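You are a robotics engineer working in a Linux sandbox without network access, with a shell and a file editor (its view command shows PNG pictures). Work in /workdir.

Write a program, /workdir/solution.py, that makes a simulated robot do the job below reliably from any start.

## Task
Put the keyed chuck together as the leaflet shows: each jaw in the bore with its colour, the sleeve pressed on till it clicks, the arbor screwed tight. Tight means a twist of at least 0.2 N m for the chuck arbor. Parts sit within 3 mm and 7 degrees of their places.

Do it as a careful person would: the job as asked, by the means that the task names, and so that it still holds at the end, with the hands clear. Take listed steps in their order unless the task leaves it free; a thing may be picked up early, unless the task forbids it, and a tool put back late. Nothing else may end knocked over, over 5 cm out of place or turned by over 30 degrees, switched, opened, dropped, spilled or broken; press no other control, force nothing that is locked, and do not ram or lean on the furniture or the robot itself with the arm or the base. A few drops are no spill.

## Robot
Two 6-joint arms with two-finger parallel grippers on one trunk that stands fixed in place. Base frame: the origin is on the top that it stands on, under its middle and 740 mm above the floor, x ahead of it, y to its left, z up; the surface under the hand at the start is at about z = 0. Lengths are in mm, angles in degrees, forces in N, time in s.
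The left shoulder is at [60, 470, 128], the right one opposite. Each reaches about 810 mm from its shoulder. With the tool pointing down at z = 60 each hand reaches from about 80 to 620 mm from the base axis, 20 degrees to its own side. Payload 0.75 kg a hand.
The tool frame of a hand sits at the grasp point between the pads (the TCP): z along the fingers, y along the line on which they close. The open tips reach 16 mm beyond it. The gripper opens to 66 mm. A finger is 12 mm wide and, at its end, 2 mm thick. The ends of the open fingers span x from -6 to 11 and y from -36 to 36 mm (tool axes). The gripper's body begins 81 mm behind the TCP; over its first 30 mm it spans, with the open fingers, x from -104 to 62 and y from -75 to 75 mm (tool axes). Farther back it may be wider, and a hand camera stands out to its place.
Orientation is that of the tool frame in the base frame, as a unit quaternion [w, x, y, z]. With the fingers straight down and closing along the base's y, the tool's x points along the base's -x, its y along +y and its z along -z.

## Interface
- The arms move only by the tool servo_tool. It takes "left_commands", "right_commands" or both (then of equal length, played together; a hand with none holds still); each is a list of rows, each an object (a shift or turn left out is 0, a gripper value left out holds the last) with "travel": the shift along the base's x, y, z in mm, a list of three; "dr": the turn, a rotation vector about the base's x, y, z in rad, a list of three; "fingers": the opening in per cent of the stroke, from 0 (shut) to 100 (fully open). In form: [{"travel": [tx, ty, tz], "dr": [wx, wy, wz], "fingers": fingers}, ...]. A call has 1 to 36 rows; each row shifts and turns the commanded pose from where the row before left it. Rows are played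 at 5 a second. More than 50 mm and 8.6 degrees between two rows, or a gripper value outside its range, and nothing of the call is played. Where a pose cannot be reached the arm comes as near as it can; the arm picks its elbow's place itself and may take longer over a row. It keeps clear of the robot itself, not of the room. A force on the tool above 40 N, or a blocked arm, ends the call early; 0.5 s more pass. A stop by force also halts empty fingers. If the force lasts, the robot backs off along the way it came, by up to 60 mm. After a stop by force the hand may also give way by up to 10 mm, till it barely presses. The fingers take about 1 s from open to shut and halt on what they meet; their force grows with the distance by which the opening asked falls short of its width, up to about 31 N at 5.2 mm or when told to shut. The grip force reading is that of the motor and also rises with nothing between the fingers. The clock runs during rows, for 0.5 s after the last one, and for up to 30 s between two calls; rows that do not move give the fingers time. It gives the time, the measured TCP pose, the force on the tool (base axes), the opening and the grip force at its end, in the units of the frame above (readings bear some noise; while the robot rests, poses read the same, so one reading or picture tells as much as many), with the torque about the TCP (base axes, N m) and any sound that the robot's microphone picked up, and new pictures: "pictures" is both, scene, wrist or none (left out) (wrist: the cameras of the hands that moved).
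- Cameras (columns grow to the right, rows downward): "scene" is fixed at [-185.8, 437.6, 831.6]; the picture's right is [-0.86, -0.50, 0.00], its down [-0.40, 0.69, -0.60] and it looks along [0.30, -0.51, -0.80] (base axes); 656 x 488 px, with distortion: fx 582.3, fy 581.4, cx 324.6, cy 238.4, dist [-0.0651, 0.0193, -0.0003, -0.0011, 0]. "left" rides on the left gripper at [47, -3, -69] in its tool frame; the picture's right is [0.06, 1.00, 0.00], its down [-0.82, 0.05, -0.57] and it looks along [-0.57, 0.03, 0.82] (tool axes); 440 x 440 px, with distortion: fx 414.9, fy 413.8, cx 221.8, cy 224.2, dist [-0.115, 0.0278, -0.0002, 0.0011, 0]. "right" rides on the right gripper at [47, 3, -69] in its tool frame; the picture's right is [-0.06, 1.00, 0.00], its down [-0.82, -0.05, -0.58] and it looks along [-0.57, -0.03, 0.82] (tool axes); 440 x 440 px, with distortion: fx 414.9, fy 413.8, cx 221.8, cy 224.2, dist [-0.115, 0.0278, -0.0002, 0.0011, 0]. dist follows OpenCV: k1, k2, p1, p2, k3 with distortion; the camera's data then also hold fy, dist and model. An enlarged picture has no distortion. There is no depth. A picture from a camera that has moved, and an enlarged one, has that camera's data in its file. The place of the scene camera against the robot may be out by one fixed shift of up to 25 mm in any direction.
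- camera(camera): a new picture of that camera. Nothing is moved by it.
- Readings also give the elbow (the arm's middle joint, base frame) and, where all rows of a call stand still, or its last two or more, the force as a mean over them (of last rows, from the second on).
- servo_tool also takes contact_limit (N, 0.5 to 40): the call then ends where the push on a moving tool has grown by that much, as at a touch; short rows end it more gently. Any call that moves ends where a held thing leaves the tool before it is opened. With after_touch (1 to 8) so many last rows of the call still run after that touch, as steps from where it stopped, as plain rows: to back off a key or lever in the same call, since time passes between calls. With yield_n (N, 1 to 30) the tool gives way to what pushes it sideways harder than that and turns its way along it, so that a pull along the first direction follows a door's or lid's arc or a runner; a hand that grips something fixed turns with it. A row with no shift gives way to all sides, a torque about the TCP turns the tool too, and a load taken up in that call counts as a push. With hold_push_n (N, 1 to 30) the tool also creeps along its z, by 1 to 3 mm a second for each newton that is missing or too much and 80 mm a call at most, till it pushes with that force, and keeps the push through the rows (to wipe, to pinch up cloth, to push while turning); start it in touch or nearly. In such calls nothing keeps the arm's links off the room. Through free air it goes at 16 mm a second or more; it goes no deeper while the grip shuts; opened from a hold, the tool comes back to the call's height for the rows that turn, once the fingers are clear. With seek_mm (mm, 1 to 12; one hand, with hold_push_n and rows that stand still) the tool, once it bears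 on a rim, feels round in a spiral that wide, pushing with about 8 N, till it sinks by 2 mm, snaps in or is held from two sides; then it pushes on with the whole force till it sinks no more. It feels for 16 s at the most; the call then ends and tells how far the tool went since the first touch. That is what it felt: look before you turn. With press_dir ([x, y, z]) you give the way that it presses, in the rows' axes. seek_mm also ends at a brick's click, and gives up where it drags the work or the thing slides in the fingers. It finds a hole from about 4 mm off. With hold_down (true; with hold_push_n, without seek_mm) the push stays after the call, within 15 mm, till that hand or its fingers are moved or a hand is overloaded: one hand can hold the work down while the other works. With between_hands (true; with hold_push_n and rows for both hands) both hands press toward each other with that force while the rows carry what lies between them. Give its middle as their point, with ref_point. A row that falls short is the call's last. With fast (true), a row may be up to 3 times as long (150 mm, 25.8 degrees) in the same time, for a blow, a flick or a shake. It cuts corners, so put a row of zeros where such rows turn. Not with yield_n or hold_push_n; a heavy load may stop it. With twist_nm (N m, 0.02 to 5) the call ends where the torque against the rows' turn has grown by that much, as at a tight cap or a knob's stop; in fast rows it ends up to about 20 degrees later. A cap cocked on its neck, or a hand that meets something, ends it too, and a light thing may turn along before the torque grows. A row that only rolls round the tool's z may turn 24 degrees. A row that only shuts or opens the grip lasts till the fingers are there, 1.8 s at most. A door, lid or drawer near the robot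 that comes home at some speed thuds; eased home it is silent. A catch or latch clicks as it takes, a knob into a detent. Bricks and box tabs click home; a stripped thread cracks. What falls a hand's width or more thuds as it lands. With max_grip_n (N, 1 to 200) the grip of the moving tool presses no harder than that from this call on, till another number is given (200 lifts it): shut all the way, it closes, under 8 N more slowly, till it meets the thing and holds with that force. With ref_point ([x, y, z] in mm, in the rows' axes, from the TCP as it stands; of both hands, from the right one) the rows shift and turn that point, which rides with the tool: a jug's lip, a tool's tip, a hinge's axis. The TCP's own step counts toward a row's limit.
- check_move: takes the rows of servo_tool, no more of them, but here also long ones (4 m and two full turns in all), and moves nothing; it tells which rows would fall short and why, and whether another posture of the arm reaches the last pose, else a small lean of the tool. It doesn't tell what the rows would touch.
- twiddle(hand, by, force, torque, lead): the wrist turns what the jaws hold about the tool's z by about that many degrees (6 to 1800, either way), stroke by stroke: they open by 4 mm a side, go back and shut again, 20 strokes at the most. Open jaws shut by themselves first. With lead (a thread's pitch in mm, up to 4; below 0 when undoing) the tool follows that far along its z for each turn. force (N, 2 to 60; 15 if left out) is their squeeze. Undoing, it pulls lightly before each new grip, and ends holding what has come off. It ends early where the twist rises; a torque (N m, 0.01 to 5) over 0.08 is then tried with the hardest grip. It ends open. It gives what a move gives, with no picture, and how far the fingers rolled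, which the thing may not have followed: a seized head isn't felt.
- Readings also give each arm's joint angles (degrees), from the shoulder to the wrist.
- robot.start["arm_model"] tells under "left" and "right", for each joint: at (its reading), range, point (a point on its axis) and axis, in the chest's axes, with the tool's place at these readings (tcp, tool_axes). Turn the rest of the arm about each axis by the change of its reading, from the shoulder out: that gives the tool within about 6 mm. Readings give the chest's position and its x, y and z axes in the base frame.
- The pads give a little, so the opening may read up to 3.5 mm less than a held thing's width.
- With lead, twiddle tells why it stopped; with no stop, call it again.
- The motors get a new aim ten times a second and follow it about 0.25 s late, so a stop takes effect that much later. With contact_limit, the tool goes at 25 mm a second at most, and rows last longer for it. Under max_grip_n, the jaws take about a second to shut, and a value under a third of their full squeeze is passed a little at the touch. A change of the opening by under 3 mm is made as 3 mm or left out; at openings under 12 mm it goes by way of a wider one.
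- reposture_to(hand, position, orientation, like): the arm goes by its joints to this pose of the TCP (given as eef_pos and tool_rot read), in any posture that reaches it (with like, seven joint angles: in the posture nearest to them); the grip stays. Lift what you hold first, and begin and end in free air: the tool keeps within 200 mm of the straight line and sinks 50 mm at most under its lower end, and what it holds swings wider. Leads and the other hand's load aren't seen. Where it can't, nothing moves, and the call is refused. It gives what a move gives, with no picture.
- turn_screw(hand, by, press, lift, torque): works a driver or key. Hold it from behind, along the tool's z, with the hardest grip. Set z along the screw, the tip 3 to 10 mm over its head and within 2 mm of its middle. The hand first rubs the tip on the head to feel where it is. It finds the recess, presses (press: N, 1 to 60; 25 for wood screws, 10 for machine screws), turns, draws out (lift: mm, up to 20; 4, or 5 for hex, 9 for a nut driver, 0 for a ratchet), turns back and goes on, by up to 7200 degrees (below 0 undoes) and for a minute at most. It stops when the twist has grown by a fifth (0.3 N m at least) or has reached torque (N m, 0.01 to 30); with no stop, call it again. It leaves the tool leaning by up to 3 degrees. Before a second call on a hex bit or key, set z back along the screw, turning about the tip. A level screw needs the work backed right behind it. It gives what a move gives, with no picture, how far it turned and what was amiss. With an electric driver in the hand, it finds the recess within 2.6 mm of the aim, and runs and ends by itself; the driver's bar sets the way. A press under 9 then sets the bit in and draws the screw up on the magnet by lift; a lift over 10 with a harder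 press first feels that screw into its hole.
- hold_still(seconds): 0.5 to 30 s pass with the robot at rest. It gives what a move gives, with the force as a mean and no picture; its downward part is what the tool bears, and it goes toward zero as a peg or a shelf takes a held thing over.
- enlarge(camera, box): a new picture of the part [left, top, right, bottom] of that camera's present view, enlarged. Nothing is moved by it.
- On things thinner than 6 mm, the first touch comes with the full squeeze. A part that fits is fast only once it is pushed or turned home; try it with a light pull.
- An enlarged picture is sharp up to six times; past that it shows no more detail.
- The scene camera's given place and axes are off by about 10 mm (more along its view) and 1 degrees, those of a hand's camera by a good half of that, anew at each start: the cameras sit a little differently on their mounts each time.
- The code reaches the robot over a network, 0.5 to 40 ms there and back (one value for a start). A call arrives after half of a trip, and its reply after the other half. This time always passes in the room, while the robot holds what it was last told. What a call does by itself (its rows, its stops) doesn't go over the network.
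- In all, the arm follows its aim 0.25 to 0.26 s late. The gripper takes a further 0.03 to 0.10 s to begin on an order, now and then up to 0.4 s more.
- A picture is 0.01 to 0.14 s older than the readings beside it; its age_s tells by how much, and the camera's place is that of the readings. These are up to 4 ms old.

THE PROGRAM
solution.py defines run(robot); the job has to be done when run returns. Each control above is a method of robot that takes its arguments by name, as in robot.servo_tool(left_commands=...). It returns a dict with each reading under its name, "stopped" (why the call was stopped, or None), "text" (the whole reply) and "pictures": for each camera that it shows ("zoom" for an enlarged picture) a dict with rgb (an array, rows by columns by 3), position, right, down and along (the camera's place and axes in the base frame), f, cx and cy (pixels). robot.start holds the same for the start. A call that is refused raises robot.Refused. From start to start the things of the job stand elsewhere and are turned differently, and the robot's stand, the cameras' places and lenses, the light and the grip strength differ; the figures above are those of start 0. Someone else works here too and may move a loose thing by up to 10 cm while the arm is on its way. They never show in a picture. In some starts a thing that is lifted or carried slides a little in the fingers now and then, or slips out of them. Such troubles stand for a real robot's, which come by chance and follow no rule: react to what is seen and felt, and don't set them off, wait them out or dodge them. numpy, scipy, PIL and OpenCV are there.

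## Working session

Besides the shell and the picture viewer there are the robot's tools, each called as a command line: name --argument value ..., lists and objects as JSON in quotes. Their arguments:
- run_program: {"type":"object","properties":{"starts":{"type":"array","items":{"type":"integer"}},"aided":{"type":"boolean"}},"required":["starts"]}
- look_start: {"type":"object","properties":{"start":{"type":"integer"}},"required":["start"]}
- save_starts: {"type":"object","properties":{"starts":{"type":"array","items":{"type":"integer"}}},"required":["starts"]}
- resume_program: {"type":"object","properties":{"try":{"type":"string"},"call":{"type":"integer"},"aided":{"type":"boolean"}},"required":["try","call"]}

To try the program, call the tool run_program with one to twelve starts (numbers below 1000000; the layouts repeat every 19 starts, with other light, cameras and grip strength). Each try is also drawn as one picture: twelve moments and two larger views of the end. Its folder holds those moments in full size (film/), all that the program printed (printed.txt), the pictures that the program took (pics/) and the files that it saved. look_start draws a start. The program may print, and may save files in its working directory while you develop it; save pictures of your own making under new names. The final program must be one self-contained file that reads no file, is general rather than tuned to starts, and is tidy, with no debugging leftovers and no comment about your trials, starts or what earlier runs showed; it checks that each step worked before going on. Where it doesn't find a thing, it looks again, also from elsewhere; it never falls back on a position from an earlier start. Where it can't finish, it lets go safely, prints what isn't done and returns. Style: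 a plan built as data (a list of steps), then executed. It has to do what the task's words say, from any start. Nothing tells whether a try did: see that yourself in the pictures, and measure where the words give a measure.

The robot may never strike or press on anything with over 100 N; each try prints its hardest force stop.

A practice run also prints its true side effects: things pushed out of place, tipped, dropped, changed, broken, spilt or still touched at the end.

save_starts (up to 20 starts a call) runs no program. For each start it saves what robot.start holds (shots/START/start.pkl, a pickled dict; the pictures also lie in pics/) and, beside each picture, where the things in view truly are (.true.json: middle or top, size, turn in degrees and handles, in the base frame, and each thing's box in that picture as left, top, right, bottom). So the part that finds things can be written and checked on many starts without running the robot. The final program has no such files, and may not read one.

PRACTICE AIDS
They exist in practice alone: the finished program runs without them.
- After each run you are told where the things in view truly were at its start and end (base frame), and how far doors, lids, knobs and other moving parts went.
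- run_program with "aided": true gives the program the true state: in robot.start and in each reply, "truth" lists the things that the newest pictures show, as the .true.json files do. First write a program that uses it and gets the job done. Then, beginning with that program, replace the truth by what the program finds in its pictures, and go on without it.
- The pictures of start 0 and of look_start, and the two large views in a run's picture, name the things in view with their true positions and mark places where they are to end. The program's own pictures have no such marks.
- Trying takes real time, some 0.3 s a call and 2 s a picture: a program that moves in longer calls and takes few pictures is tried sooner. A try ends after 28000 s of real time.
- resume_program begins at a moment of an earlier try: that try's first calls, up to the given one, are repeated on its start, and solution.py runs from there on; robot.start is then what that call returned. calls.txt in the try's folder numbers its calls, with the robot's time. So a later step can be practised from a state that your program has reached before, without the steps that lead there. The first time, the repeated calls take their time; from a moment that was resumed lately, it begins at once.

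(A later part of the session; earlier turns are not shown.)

View /workdir/runs/083_start180/film.png

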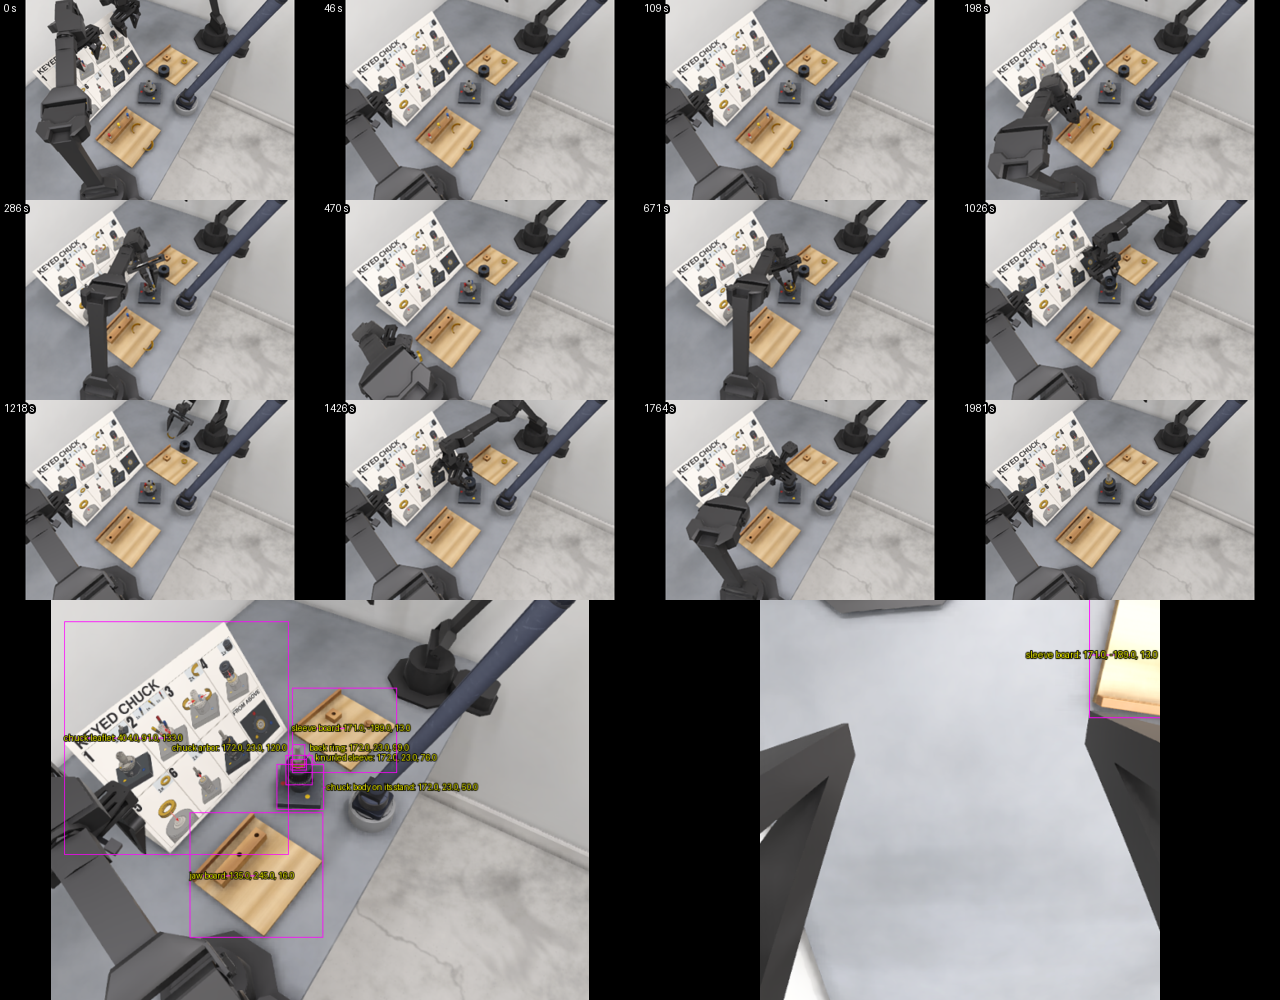

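View /workdir/runs/083_start182/film.png

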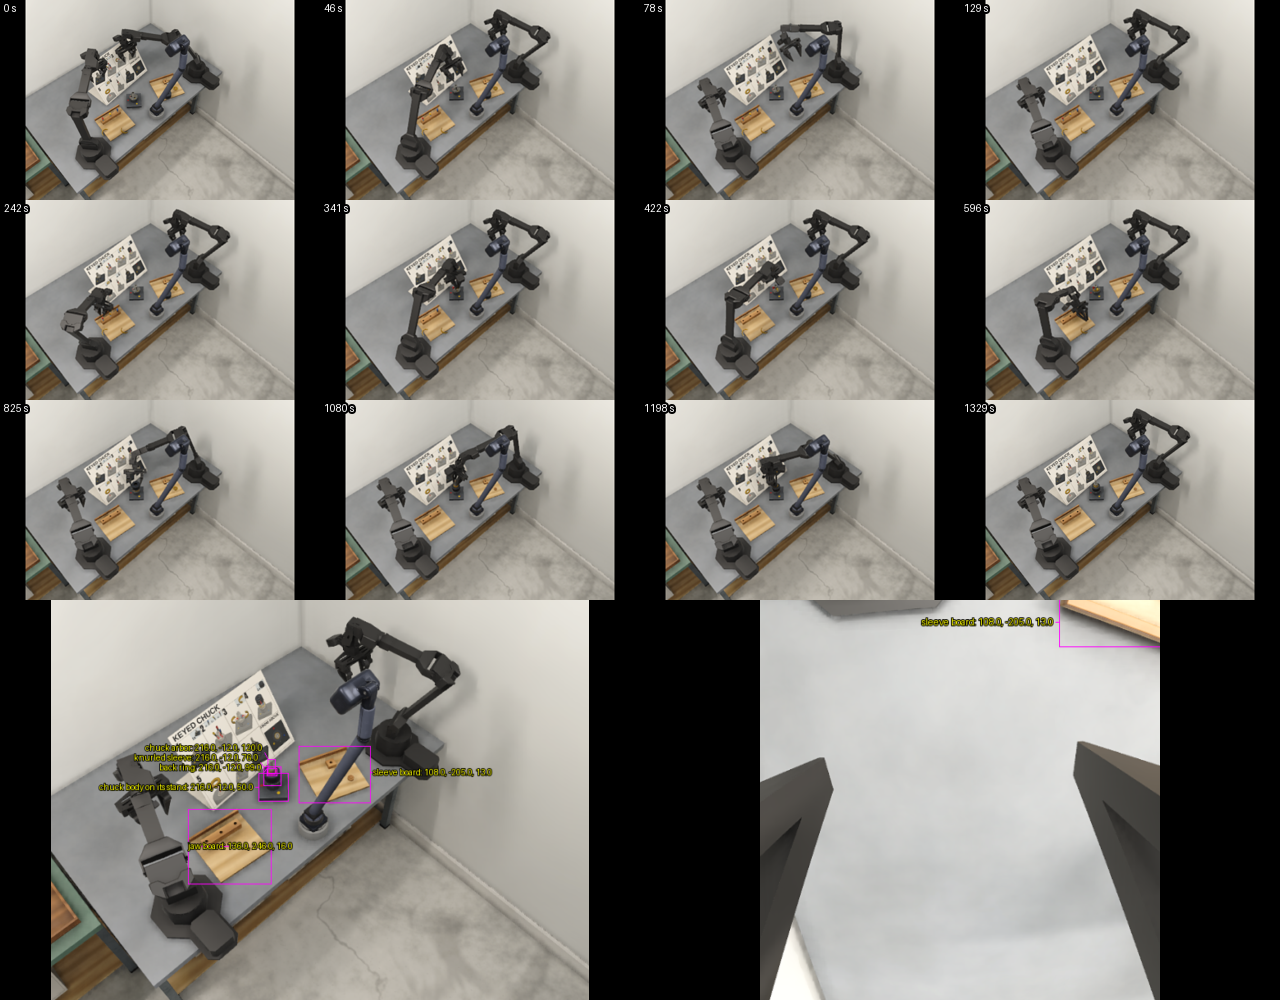

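```bash
cd /workdir && cat mont.py; ls runs/083_start180/pics/*.png | xargs -n1 basename | tr '\n' ' '; echo; ls runs/083_start182/pics/*.png | xargs -n1 basename | tr '\n' ' '
```

```text
import sys,glob
from PIL import Image
out,cols=sys.argv[1],int(sys.argv[2]); fs=sys.argv[3:]
ims=[Image.open(f).convert('RGB') for f in fs]
w=max(i.width for i in ims);h=max(i.height for i in ims)
W=Image.new('RGB',(w*cols,h*((len(ims)+cols-1)//cols)))
for i,m in enumerate(ims): W.paste(m,((i%cols)*w,(i//cols)*h))
W.save(out)
000_left.png 000_right.png 000_scene.png 005_left.png 007_left.png 010_left.png 012_left.png 015_left.png 018_left.png 020_left.png 023_left.png 025_left.png 029_right.png 031_right.png 034_right.png 036_right.png 039_right.png 042_right.png 044_right.png 047_right.png 049_right.png 052_right.png 056_left.png 060_right.png 064_left.png 066_left.png 069_left.png 071_left.png 073_left.png 076_left.png 080_right.png 082_right.png 084_right.png 087_right.png 089_right.png 091_right.png 095_left.png 097_left.png 101_left.png 108_left.png 111_left.png 114_left.png 116_left.png 121_left.png 127_left.png 129_left.png 132_left.png 134_left.png 139_left.png 144_left.png 147_left.png 149_left.png 151_left.png 160_left.png 165_left.png 167_left.png 170_left.png 172_left.png 175_left.png 182_left.png 184_left.png 186_left.png 188_left.png 196_left.png 201_left.png 204_left.png 206_left.png 208_left.png 212_left.png 217_left.png 219_left.png 228_left.png 230_left.png 236_left.png 241_left.png 245_left.png 253_left.png 255_left.png 260_left.png 265_left.png 267_left.png 270_left.png 273_left.png 283_left.png 288_left.png 290_left.png 292_left.png 294_left.png 297_left.png 299_left.png 301_left.png 303_left.png 307_left.png 312_left.png 314_left.png 316_left.png 318_left.png 327_left.png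 332_left.png 334_left.png 336_left.png 337_zoom.png 339_left.png 340_zoom.png 343_left.png 353_left.png 354_zoom.png 356_left.png 357_zoom.png 360_left.png 369_left.png 370_zoom.png 372_left.png 373_zoom.png 376_left.png 386_left.png 387_zoom.png 389_left.png 390_zoom.png 393_left.png 400_left.png 401_zoom.png 403_left.png 404_zoom.png 408_left.png 416_left.png 417_zoom.png 419_left.png 420_zoom.png 423_left.png 432_left.png 433_zoom.png 435_left.png 436_zoom.png 439_left.png 445_left.png 446_zoom.png 448_left.png 449_zoom.png 452_left.png 462_left.png 463_zoom.png 465_left.png 466_zoom.png 469_right.png 471_right.png 474_right.png 479_right.png 481_right.png 485_right.png 487_right.png 495_right.png 505_right.png 511_right.png 514_right.png 521_right.png 537_right.png 544_right.png 545_zoom.png 547_right.png 548_zoom.png 554_left.png 556_left.png 558_left.png 560_left.png 562_left.png 564_left.png 566_left.png 568_left.png 570_left.png 572_left.png 574_left.png 579_right.png 585_right.png 587_right.png 595_right.png 597_right.png 600_right.png 606_right.png 609_right.png 612_right.png 614_right.png 620_right.png 625_right.png 627_right.png 629_right.png 630_zoom.png 632_right.png 633_zoom.png 638_left.png 648_left.png 649_zoom.png 651_left.png 652_zoom.png 655_left.png 663_left.png 664_zoom.png 666_left.png 667_zoom.png 671_right.png 673_right.png 677_right.png 682_right.png 684_right.png 686_right.png 689_right.png 700_right.png 702_right.png 714_right.png 718_right.png 720_right.png 723_right.png 741_right.png 743_right.png 745_right.png 747_right.png 750_right.png 756_right.png 759_right.png 761_right.png 763_right.png 770_right.png 775_right.png 777_right.png 779_right.png 781_right.png 784_right.png 792_right.png 794_right.png 804_right.png 806_right.png 812_right.png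 817_right.png 820_right.png 822_right.png 824_right.png 829_right.png 834_right.png 836_right.png 838_right.png 840_right.png 845_left.png 847_left.png 867_left.png 889_left.png 913_left.png 935_left.png 940_left.png 950_left.png 952_left.png 
000_left.png 000_right.png 000_scene.png 005_left.png 007_left.png 010_left.png 012_left.png 015_left.png 018_left.png 020_left.png 023_left.png 025_left.png 028_left.png 031_left.png 033_left.png 036_left.png 038_left.png 042_right.png 044_right.png 047_right.png 049_right.png 052_right.png 055_right.png 057_right.png 060_right.png 062_right.png 066_right.png 070_left.png 074_right.png 078_left.png 080_left.png 082_left.png 085_left.png 087_left.png 089_left.png 093_right.png 095_right.png 097_right.png 099_right.png 102_right.png 104_right.png 108_left.png 110_left.png 114_left.png 119_left.png 121_left.png 125_left.png 128_left.png 140_left.png 146_left.png 148_left.png 150_left.png 152_left.png 156_left.png 162_left.png 165_left.png 168_left.png 171_left.png 178_left.png 183_left.png 185_left.png 187_left.png 190_left.png 193_left.png 201_left.png 203_left.png 206_left.png 210_left.png 217_left.png 223_left.png 225_left.png 227_left.png 229_left.png 235_left.png 241_left.png 243_left.png 254_left.png 256_left.png 260_left.png 268_left.png 270_left.png 272_left.png 276_left.png 288_left.png 294_left.png 296_left.png 298_left.png 300_left.png 304_left.png 311_left.png 313_left.png 324_left.png 326_left.png 329_left.png 336_left.png 338_left.png 343_left.png 348_left.png 358_left.png 361_left.png 368_left.png 373_left.png 375_left.png 378_left.png 379_zoom.png 381_left.png 382_zoom.png 385_left.png 397_left.png 398_zoom.png 400_left.png 401_zoom.png 405_right.png 407_right.png 410_right.png 418_right.png 420_right.png 423_right.png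 426_right.png 433_right.png 437_right.png 439_right.png 442_right.png 460_right.png 462_right.png 464_right.png 466_right.png 469_right.png 477_right.png 479_right.png 481_right.png 485_right.png 491_right.png 496_right.png 498_right.png 500_right.png 502_right.png 505_right.png 511_right.png 514_right.png 517_right.png 519_right.png 524_right.png 529_right.png 531_right.png 533_right.png 535_right.png 539_right.png 564_right.png 589_right.png 615_right.png 629_right.png 631_right.png 633_right.png 635_right.png 638_right.png 649_right.png 657_right.png 659_right.png 
```

```bash
cd /workdir && python - <<'EOF'
import cv2,glob,numpy as np
ns=[337,354,370,387,401,417,433,446,463,466,485,487,495,505,511,514,521,544,547,585,587,595,630,667]
ims=[]
for n in ns:
    f=glob.glob(f'runs/083_start180/pics/{n:03d}_*.png')[0]
    im=cv2.resize(cv2.imread(f),(300,300),interpolation=cv2.INTER_AREA)
    cv2.putText(im,str(n),(3,16),0,.6,(0,0,255),2);ims.append(im)
cv2.imwrite('tmp/m180.png',np.vstack([np.hstack(ims[i:i+6]) for i in range(0,24,6)]))
EOF
cmp solution.py runs/083_start180/solution.py && cmp solution.py runs/082_start169/solution.py && echo same; grep -nE "open\(|pickle|truth|import " solution.py; wc -l solution.py; cat runs/08[23]_start*/printed.txt | sort | uniq -c
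```

```text
same
9:import collections
10:import contextlib
11:import copy
12:import functools
13:import itertools
14:import re
16:import cv2
17:import numpy as np
18:from scipy import ndimage
19:from scipy.spatial.transform import Rotation
2533 solution.py
      1 arbor: the right arm was stopped: stopped in row 6 (right hand): the held thing left the tool; the commanded pose is now the measured one
      1 back ring: the right arm was stopped: stopped in row 6 (right hand): the held thing left the tool; the commanded pose is now the measured one
      1 closing of the nut: the first nut half is not on the chuck
      1 closing of the nut: the nut does not close
      1 sleeve: the sleeve cannot be fitted as it is held
     16 the chuck is assembled
      1 tightening of the arbor: the arbor has shifted
      2 tightening of the arbor: the fingers did not close properly on the arbor
```

View /workdir/tmp/m180.png

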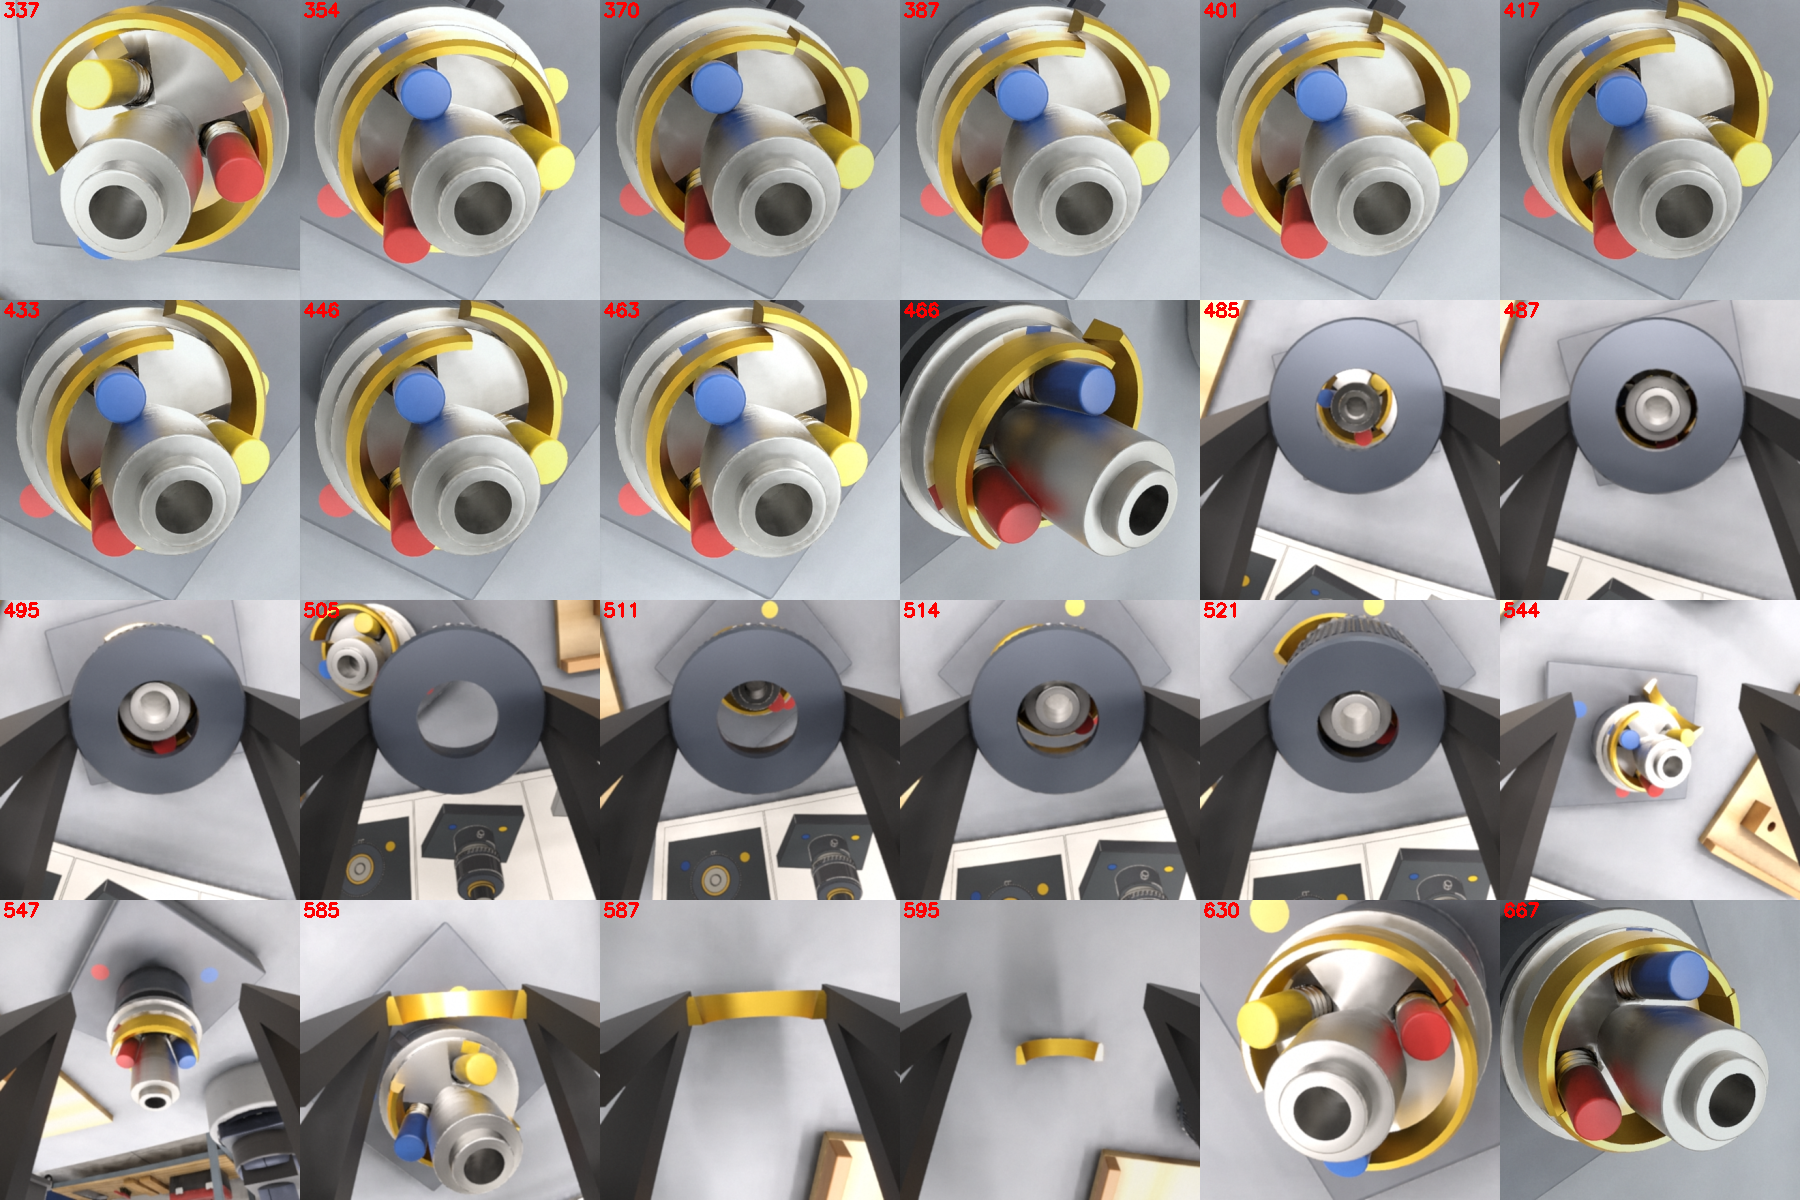

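run_program --starts '[185,186,187]'

```text
start 185: the program ran to its end; ended at 1192 s after 526 calls; force stops 0; side effects: none; picture: runs/084_start185/film.png
truly, at the start (base frame, mm): chuck body on its stand middle [186.0, 7.0, 50.0], turned 79.0 degrees; red chuck jaw middle [211.0, 252.0, 36.0], turned -110.0 degrees; yellow chuck jaw middle [192.0, 200.0, 36.0], turned -110.0 degrees; blue chuck jaw middle [173.0, 149.0, 36.0], turned -110.0 degrees; split nut half middle [217.0, 297.0, 12.0], turned 83.0 degrees; split nut half middle [80.0, 296.0, 13.0], turned -109.0 degrees; back ring middle [119.0, -232.0, 20.0], turned -93.0 degrees; knurled sleeve middle [68.0, -165.0, 28.0], turned 10.0 degrees; chuck arbor middle [171.0, -270.0, 22.0], turned 105.0 degrees; chuck leaflet middle [398.0, 72.0, 133.0], turned -93.0 degrees; sleeve board middle [161.0, -186.0, 13.0], turned -93.0 degrees; jaw board middle [150.0, 216.0, 16.0], turned -110.0 degrees
truly, at the end (base frame, mm): chuck body on its stand middle [185.0, 7.0, 50.0], turned 78.0 degrees; red chuck jaw middle [173.0, 10.0, 56.0], turned 177.0 degrees; blue chuck jaw middle [194.0, 16.0, 56.0], turned 19.0 degrees; split nut half middle [183.0, -5.0, 67.0], turned -101.0 degrees; split nut half middle [188.0, 19.0, 67.0], turned 77.0 degrees; back ring middle [185.0, 7.0, 99.0], turned -79.0 degrees; knurled sleeve middle [185.0, 7.0, 76.0], turned 42.0 degrees; chuck arbor middle [185.0, 7.0, 120.0], turned -88.0 degrees; jaw board middle [150.0, 216.0, 16.0], turned -110.0 degrees; sleeve board middle [161.0, -186.0, 13.0], turned -93.0 degrees; chuck leaflet middle [398.0, 72.0, 133.0], turned -93.0 degrees
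the chuck is assembled

start 186: the program ran to its end; ended at 1347 s after 613 calls; force stops 0; side effects: none; picture: runs/084_start186/film.png
truly, at the start (base frame, mm): chuck body on its stand middle [132.0, -6.0, 50.0], turned -94.0 degrees; red chuck jaw middle [200.0, 288.0, 36.0], turned -93.0 degrees; yellow chuck jaw middle [197.0, 233.0, 36.0], turned -93.0 degrees; blue chuck jaw middle [195.0, 178.0, 36.0], turned -93.0 degrees; split nut half middle [110.0, 137.0, 12.0], turned -159.0 degrees; split nut half middle [70.0, 286.0, 14.0], turned 23.0 degrees; back ring middle [79.0, -280.0, 20.0], turned -67.0 degrees; knurled sleeve middle [105.0, -144.0, 28.0], turned 101.0 degrees; chuck leaflet middle [377.0, 51.0, 133.0], turned -86.0 degrees; jaw board middle [152.0, 235.0, 16.0], turned -93.0 degrees; sleeve board middle [96.0, -220.0, 13.0], turned -67.0 degrees
truly, at the end (base frame, mm): chuck body on its stand middle [132.0, -6.0, 50.0], turned -94.0 degrees; red chuck jaw middle [145.0, -7.0, 56.0], turned 108.0 degrees; yellow chuck jaw middle [127.0, 5.0, 56.0], turned -111.0 degrees; blue chuck jaw middle [125.0, -17.0, 56.0], turned -128.0 degrees; split nut half middle [133.0, 6.0, 67.0], turned 88.0 degrees; split nut half middle [132.0, -19.0, 67.0], turned -93.0 degrees; back ring middle [132.0, -6.0, 99.0], turned -120.0 degrees; knurled sleeve middle [132.0, -6.0, 76.0], turned 158.0 degrees; chuck arbor middle [132.0, -6.0, 120.0], turned -30.0 degrees; jaw board middle [152.0, 236.0, 16.0], turned -92.0 degrees; sleeve board middle [96.0, -220.0, 13.0], turned -67.0 degrees; chuck leaflet middle [377.0, 51.0, 133.0], turned -86.0 degrees
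the chuck is assembled

start 187: the program ran to its end; ended at 1456 s after 650 calls; force stops 0; side effects: none; picture: runs/084_start187/film.png
truly, at the start (base frame, mm): chuck body on its stand middle [146.0, 55.0, 50.0], turned -85.0 degrees; red chuck jaw middle [208.0, 301.0, 36.0], turned -94.0 degrees; yellow chuck jaw middle [204.0, 247.0, 36.0], turned -94.0 degrees; blue chuck jaw middle [200.0, 192.0, 36.0], turned -94.0 degrees; split nut half middle [173.0, 336.0, 14.0], turned 162.0 degrees; split nut half middle [60.0, 210.0, 14.0], turned -3.0 degrees; back ring middle [76.0, -264.0, 20.0], turned -85.0 degrees; knurled sleeve middle [105.0, -141.0, 28.0], turned -67.0 degrees; chuck arbor middle [189.0, -251.0, 22.0], turned 96.0 degrees; chuck leaflet middle [396.0, 95.0, 133.0], turned -90.0 degrees; jaw board middle [159.0, 250.0, 16.0], turned -94.0 degrees; sleeve board middle [112.0, -213.0, 13.0], turned -85.0 degrees
truly, at the end (base frame, mm): chuck body on its stand middle [146.0, 55.0, 50.0], turned -85.0 degrees; red chuck jaw middle [158.0, 56.0, 56.0], turned 102.0 degrees; yellow chuck jaw middle [139.0, 66.0, 56.0], turned 166.0 degrees; split nut half middle [148.0, 43.0, 67.0], turned -81.0 degrees; split nut half middle [144.0, 67.0, 67.0], turned 98.0 degrees; back ring middle [145.0, 55.0, 99.0], turned -95.0 degrees; knurled sleeve middle [146.0, 55.0, 76.0], turned -92.0 degrees; chuck arbor middle [146.0, 55.0, 120.0], turned -94.0 degrees; jaw board middle [159.0, 250.0, 16.0], turned -94.0 degrees; sleeve board middle [112.0, -213.0, 13.0], turned -85.0 degrees; chuck leaflet middle [396.0, 95.0, 133.0], turned -90.0 degrees
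arbor: the right arm was stopped: stopped in row 4 (right hand): the held thing left the tool; the commanded pose is now the measured one
the chuck is assembled
```

```bash
cd /workdir && cmp solution.py runs/084_start187/solution.py && echo unchanged && sed -n 1,22p solution.py && grep -niE "trial|debug|todo|start [0-9]|earlier run|print\(" solution.py
```

```text
unchanged
"""Assembles the keyed chuck: jaws, split nut halves, sleeve, back ring and arbor.

Everything is found by laying the edges of known shapes on the hand cameras' pictures. Each sight of the chuck body
also refines a model of the arms' errors. The job is the list PLAN at the end of this file; every step checks its
outcome, and after a mishap the work goes on from what is seen.

Poses are 4 x 4 matrices, lengths are in mm and angles in degrees unless a name says otherwise.
"""
import collections
import contextlib
import copy
import functools
import itertools
import re

import cv2
import numpy as np
from scipy import ndimage
from scipy.spatial.transform import Rotation

# ---------------------------------------------------------------- rigid motions

509:            trial = shift(sight * (scale - 1)) @ pose
510:            uv, normal = self.normals(edges, trial)
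518:                best = score.max(), shift((way * (sight @ level) / (way @ level) - sight) * scale) @ trial
894:        trial = shift(0, 0, depth) @ turn(Y, pitch, apply(hold, site)) @ hold
895:        edges = view.outline(shape, view.grip @ trial)
897:            _, normal, weights = distinct(view, edges, view.grip @ trial)
898:            uv = view.project(apply(view.grip, apply(trial, edges[:, :3]) + slides[:, None]))
901:            guesses.append((score.max(), shift(slides[score.argmax()]) @ trial))
2307:        for trial in (shift(-10 * top[:3, 2]) @ poses, poses @ shift(0, 0, -25)):
2308:            cost += pose_costs(world, hand, world.body @ trial, (width,), part, need=-1)
2398:            print('the sleeve was pressed fully down, but no click was heard')
2515:            print('%s: %s' % (step.name, mishap))
2533:    print('not done: ' + ', '.join(missing) if missing else 'the chuck is assembled')
```

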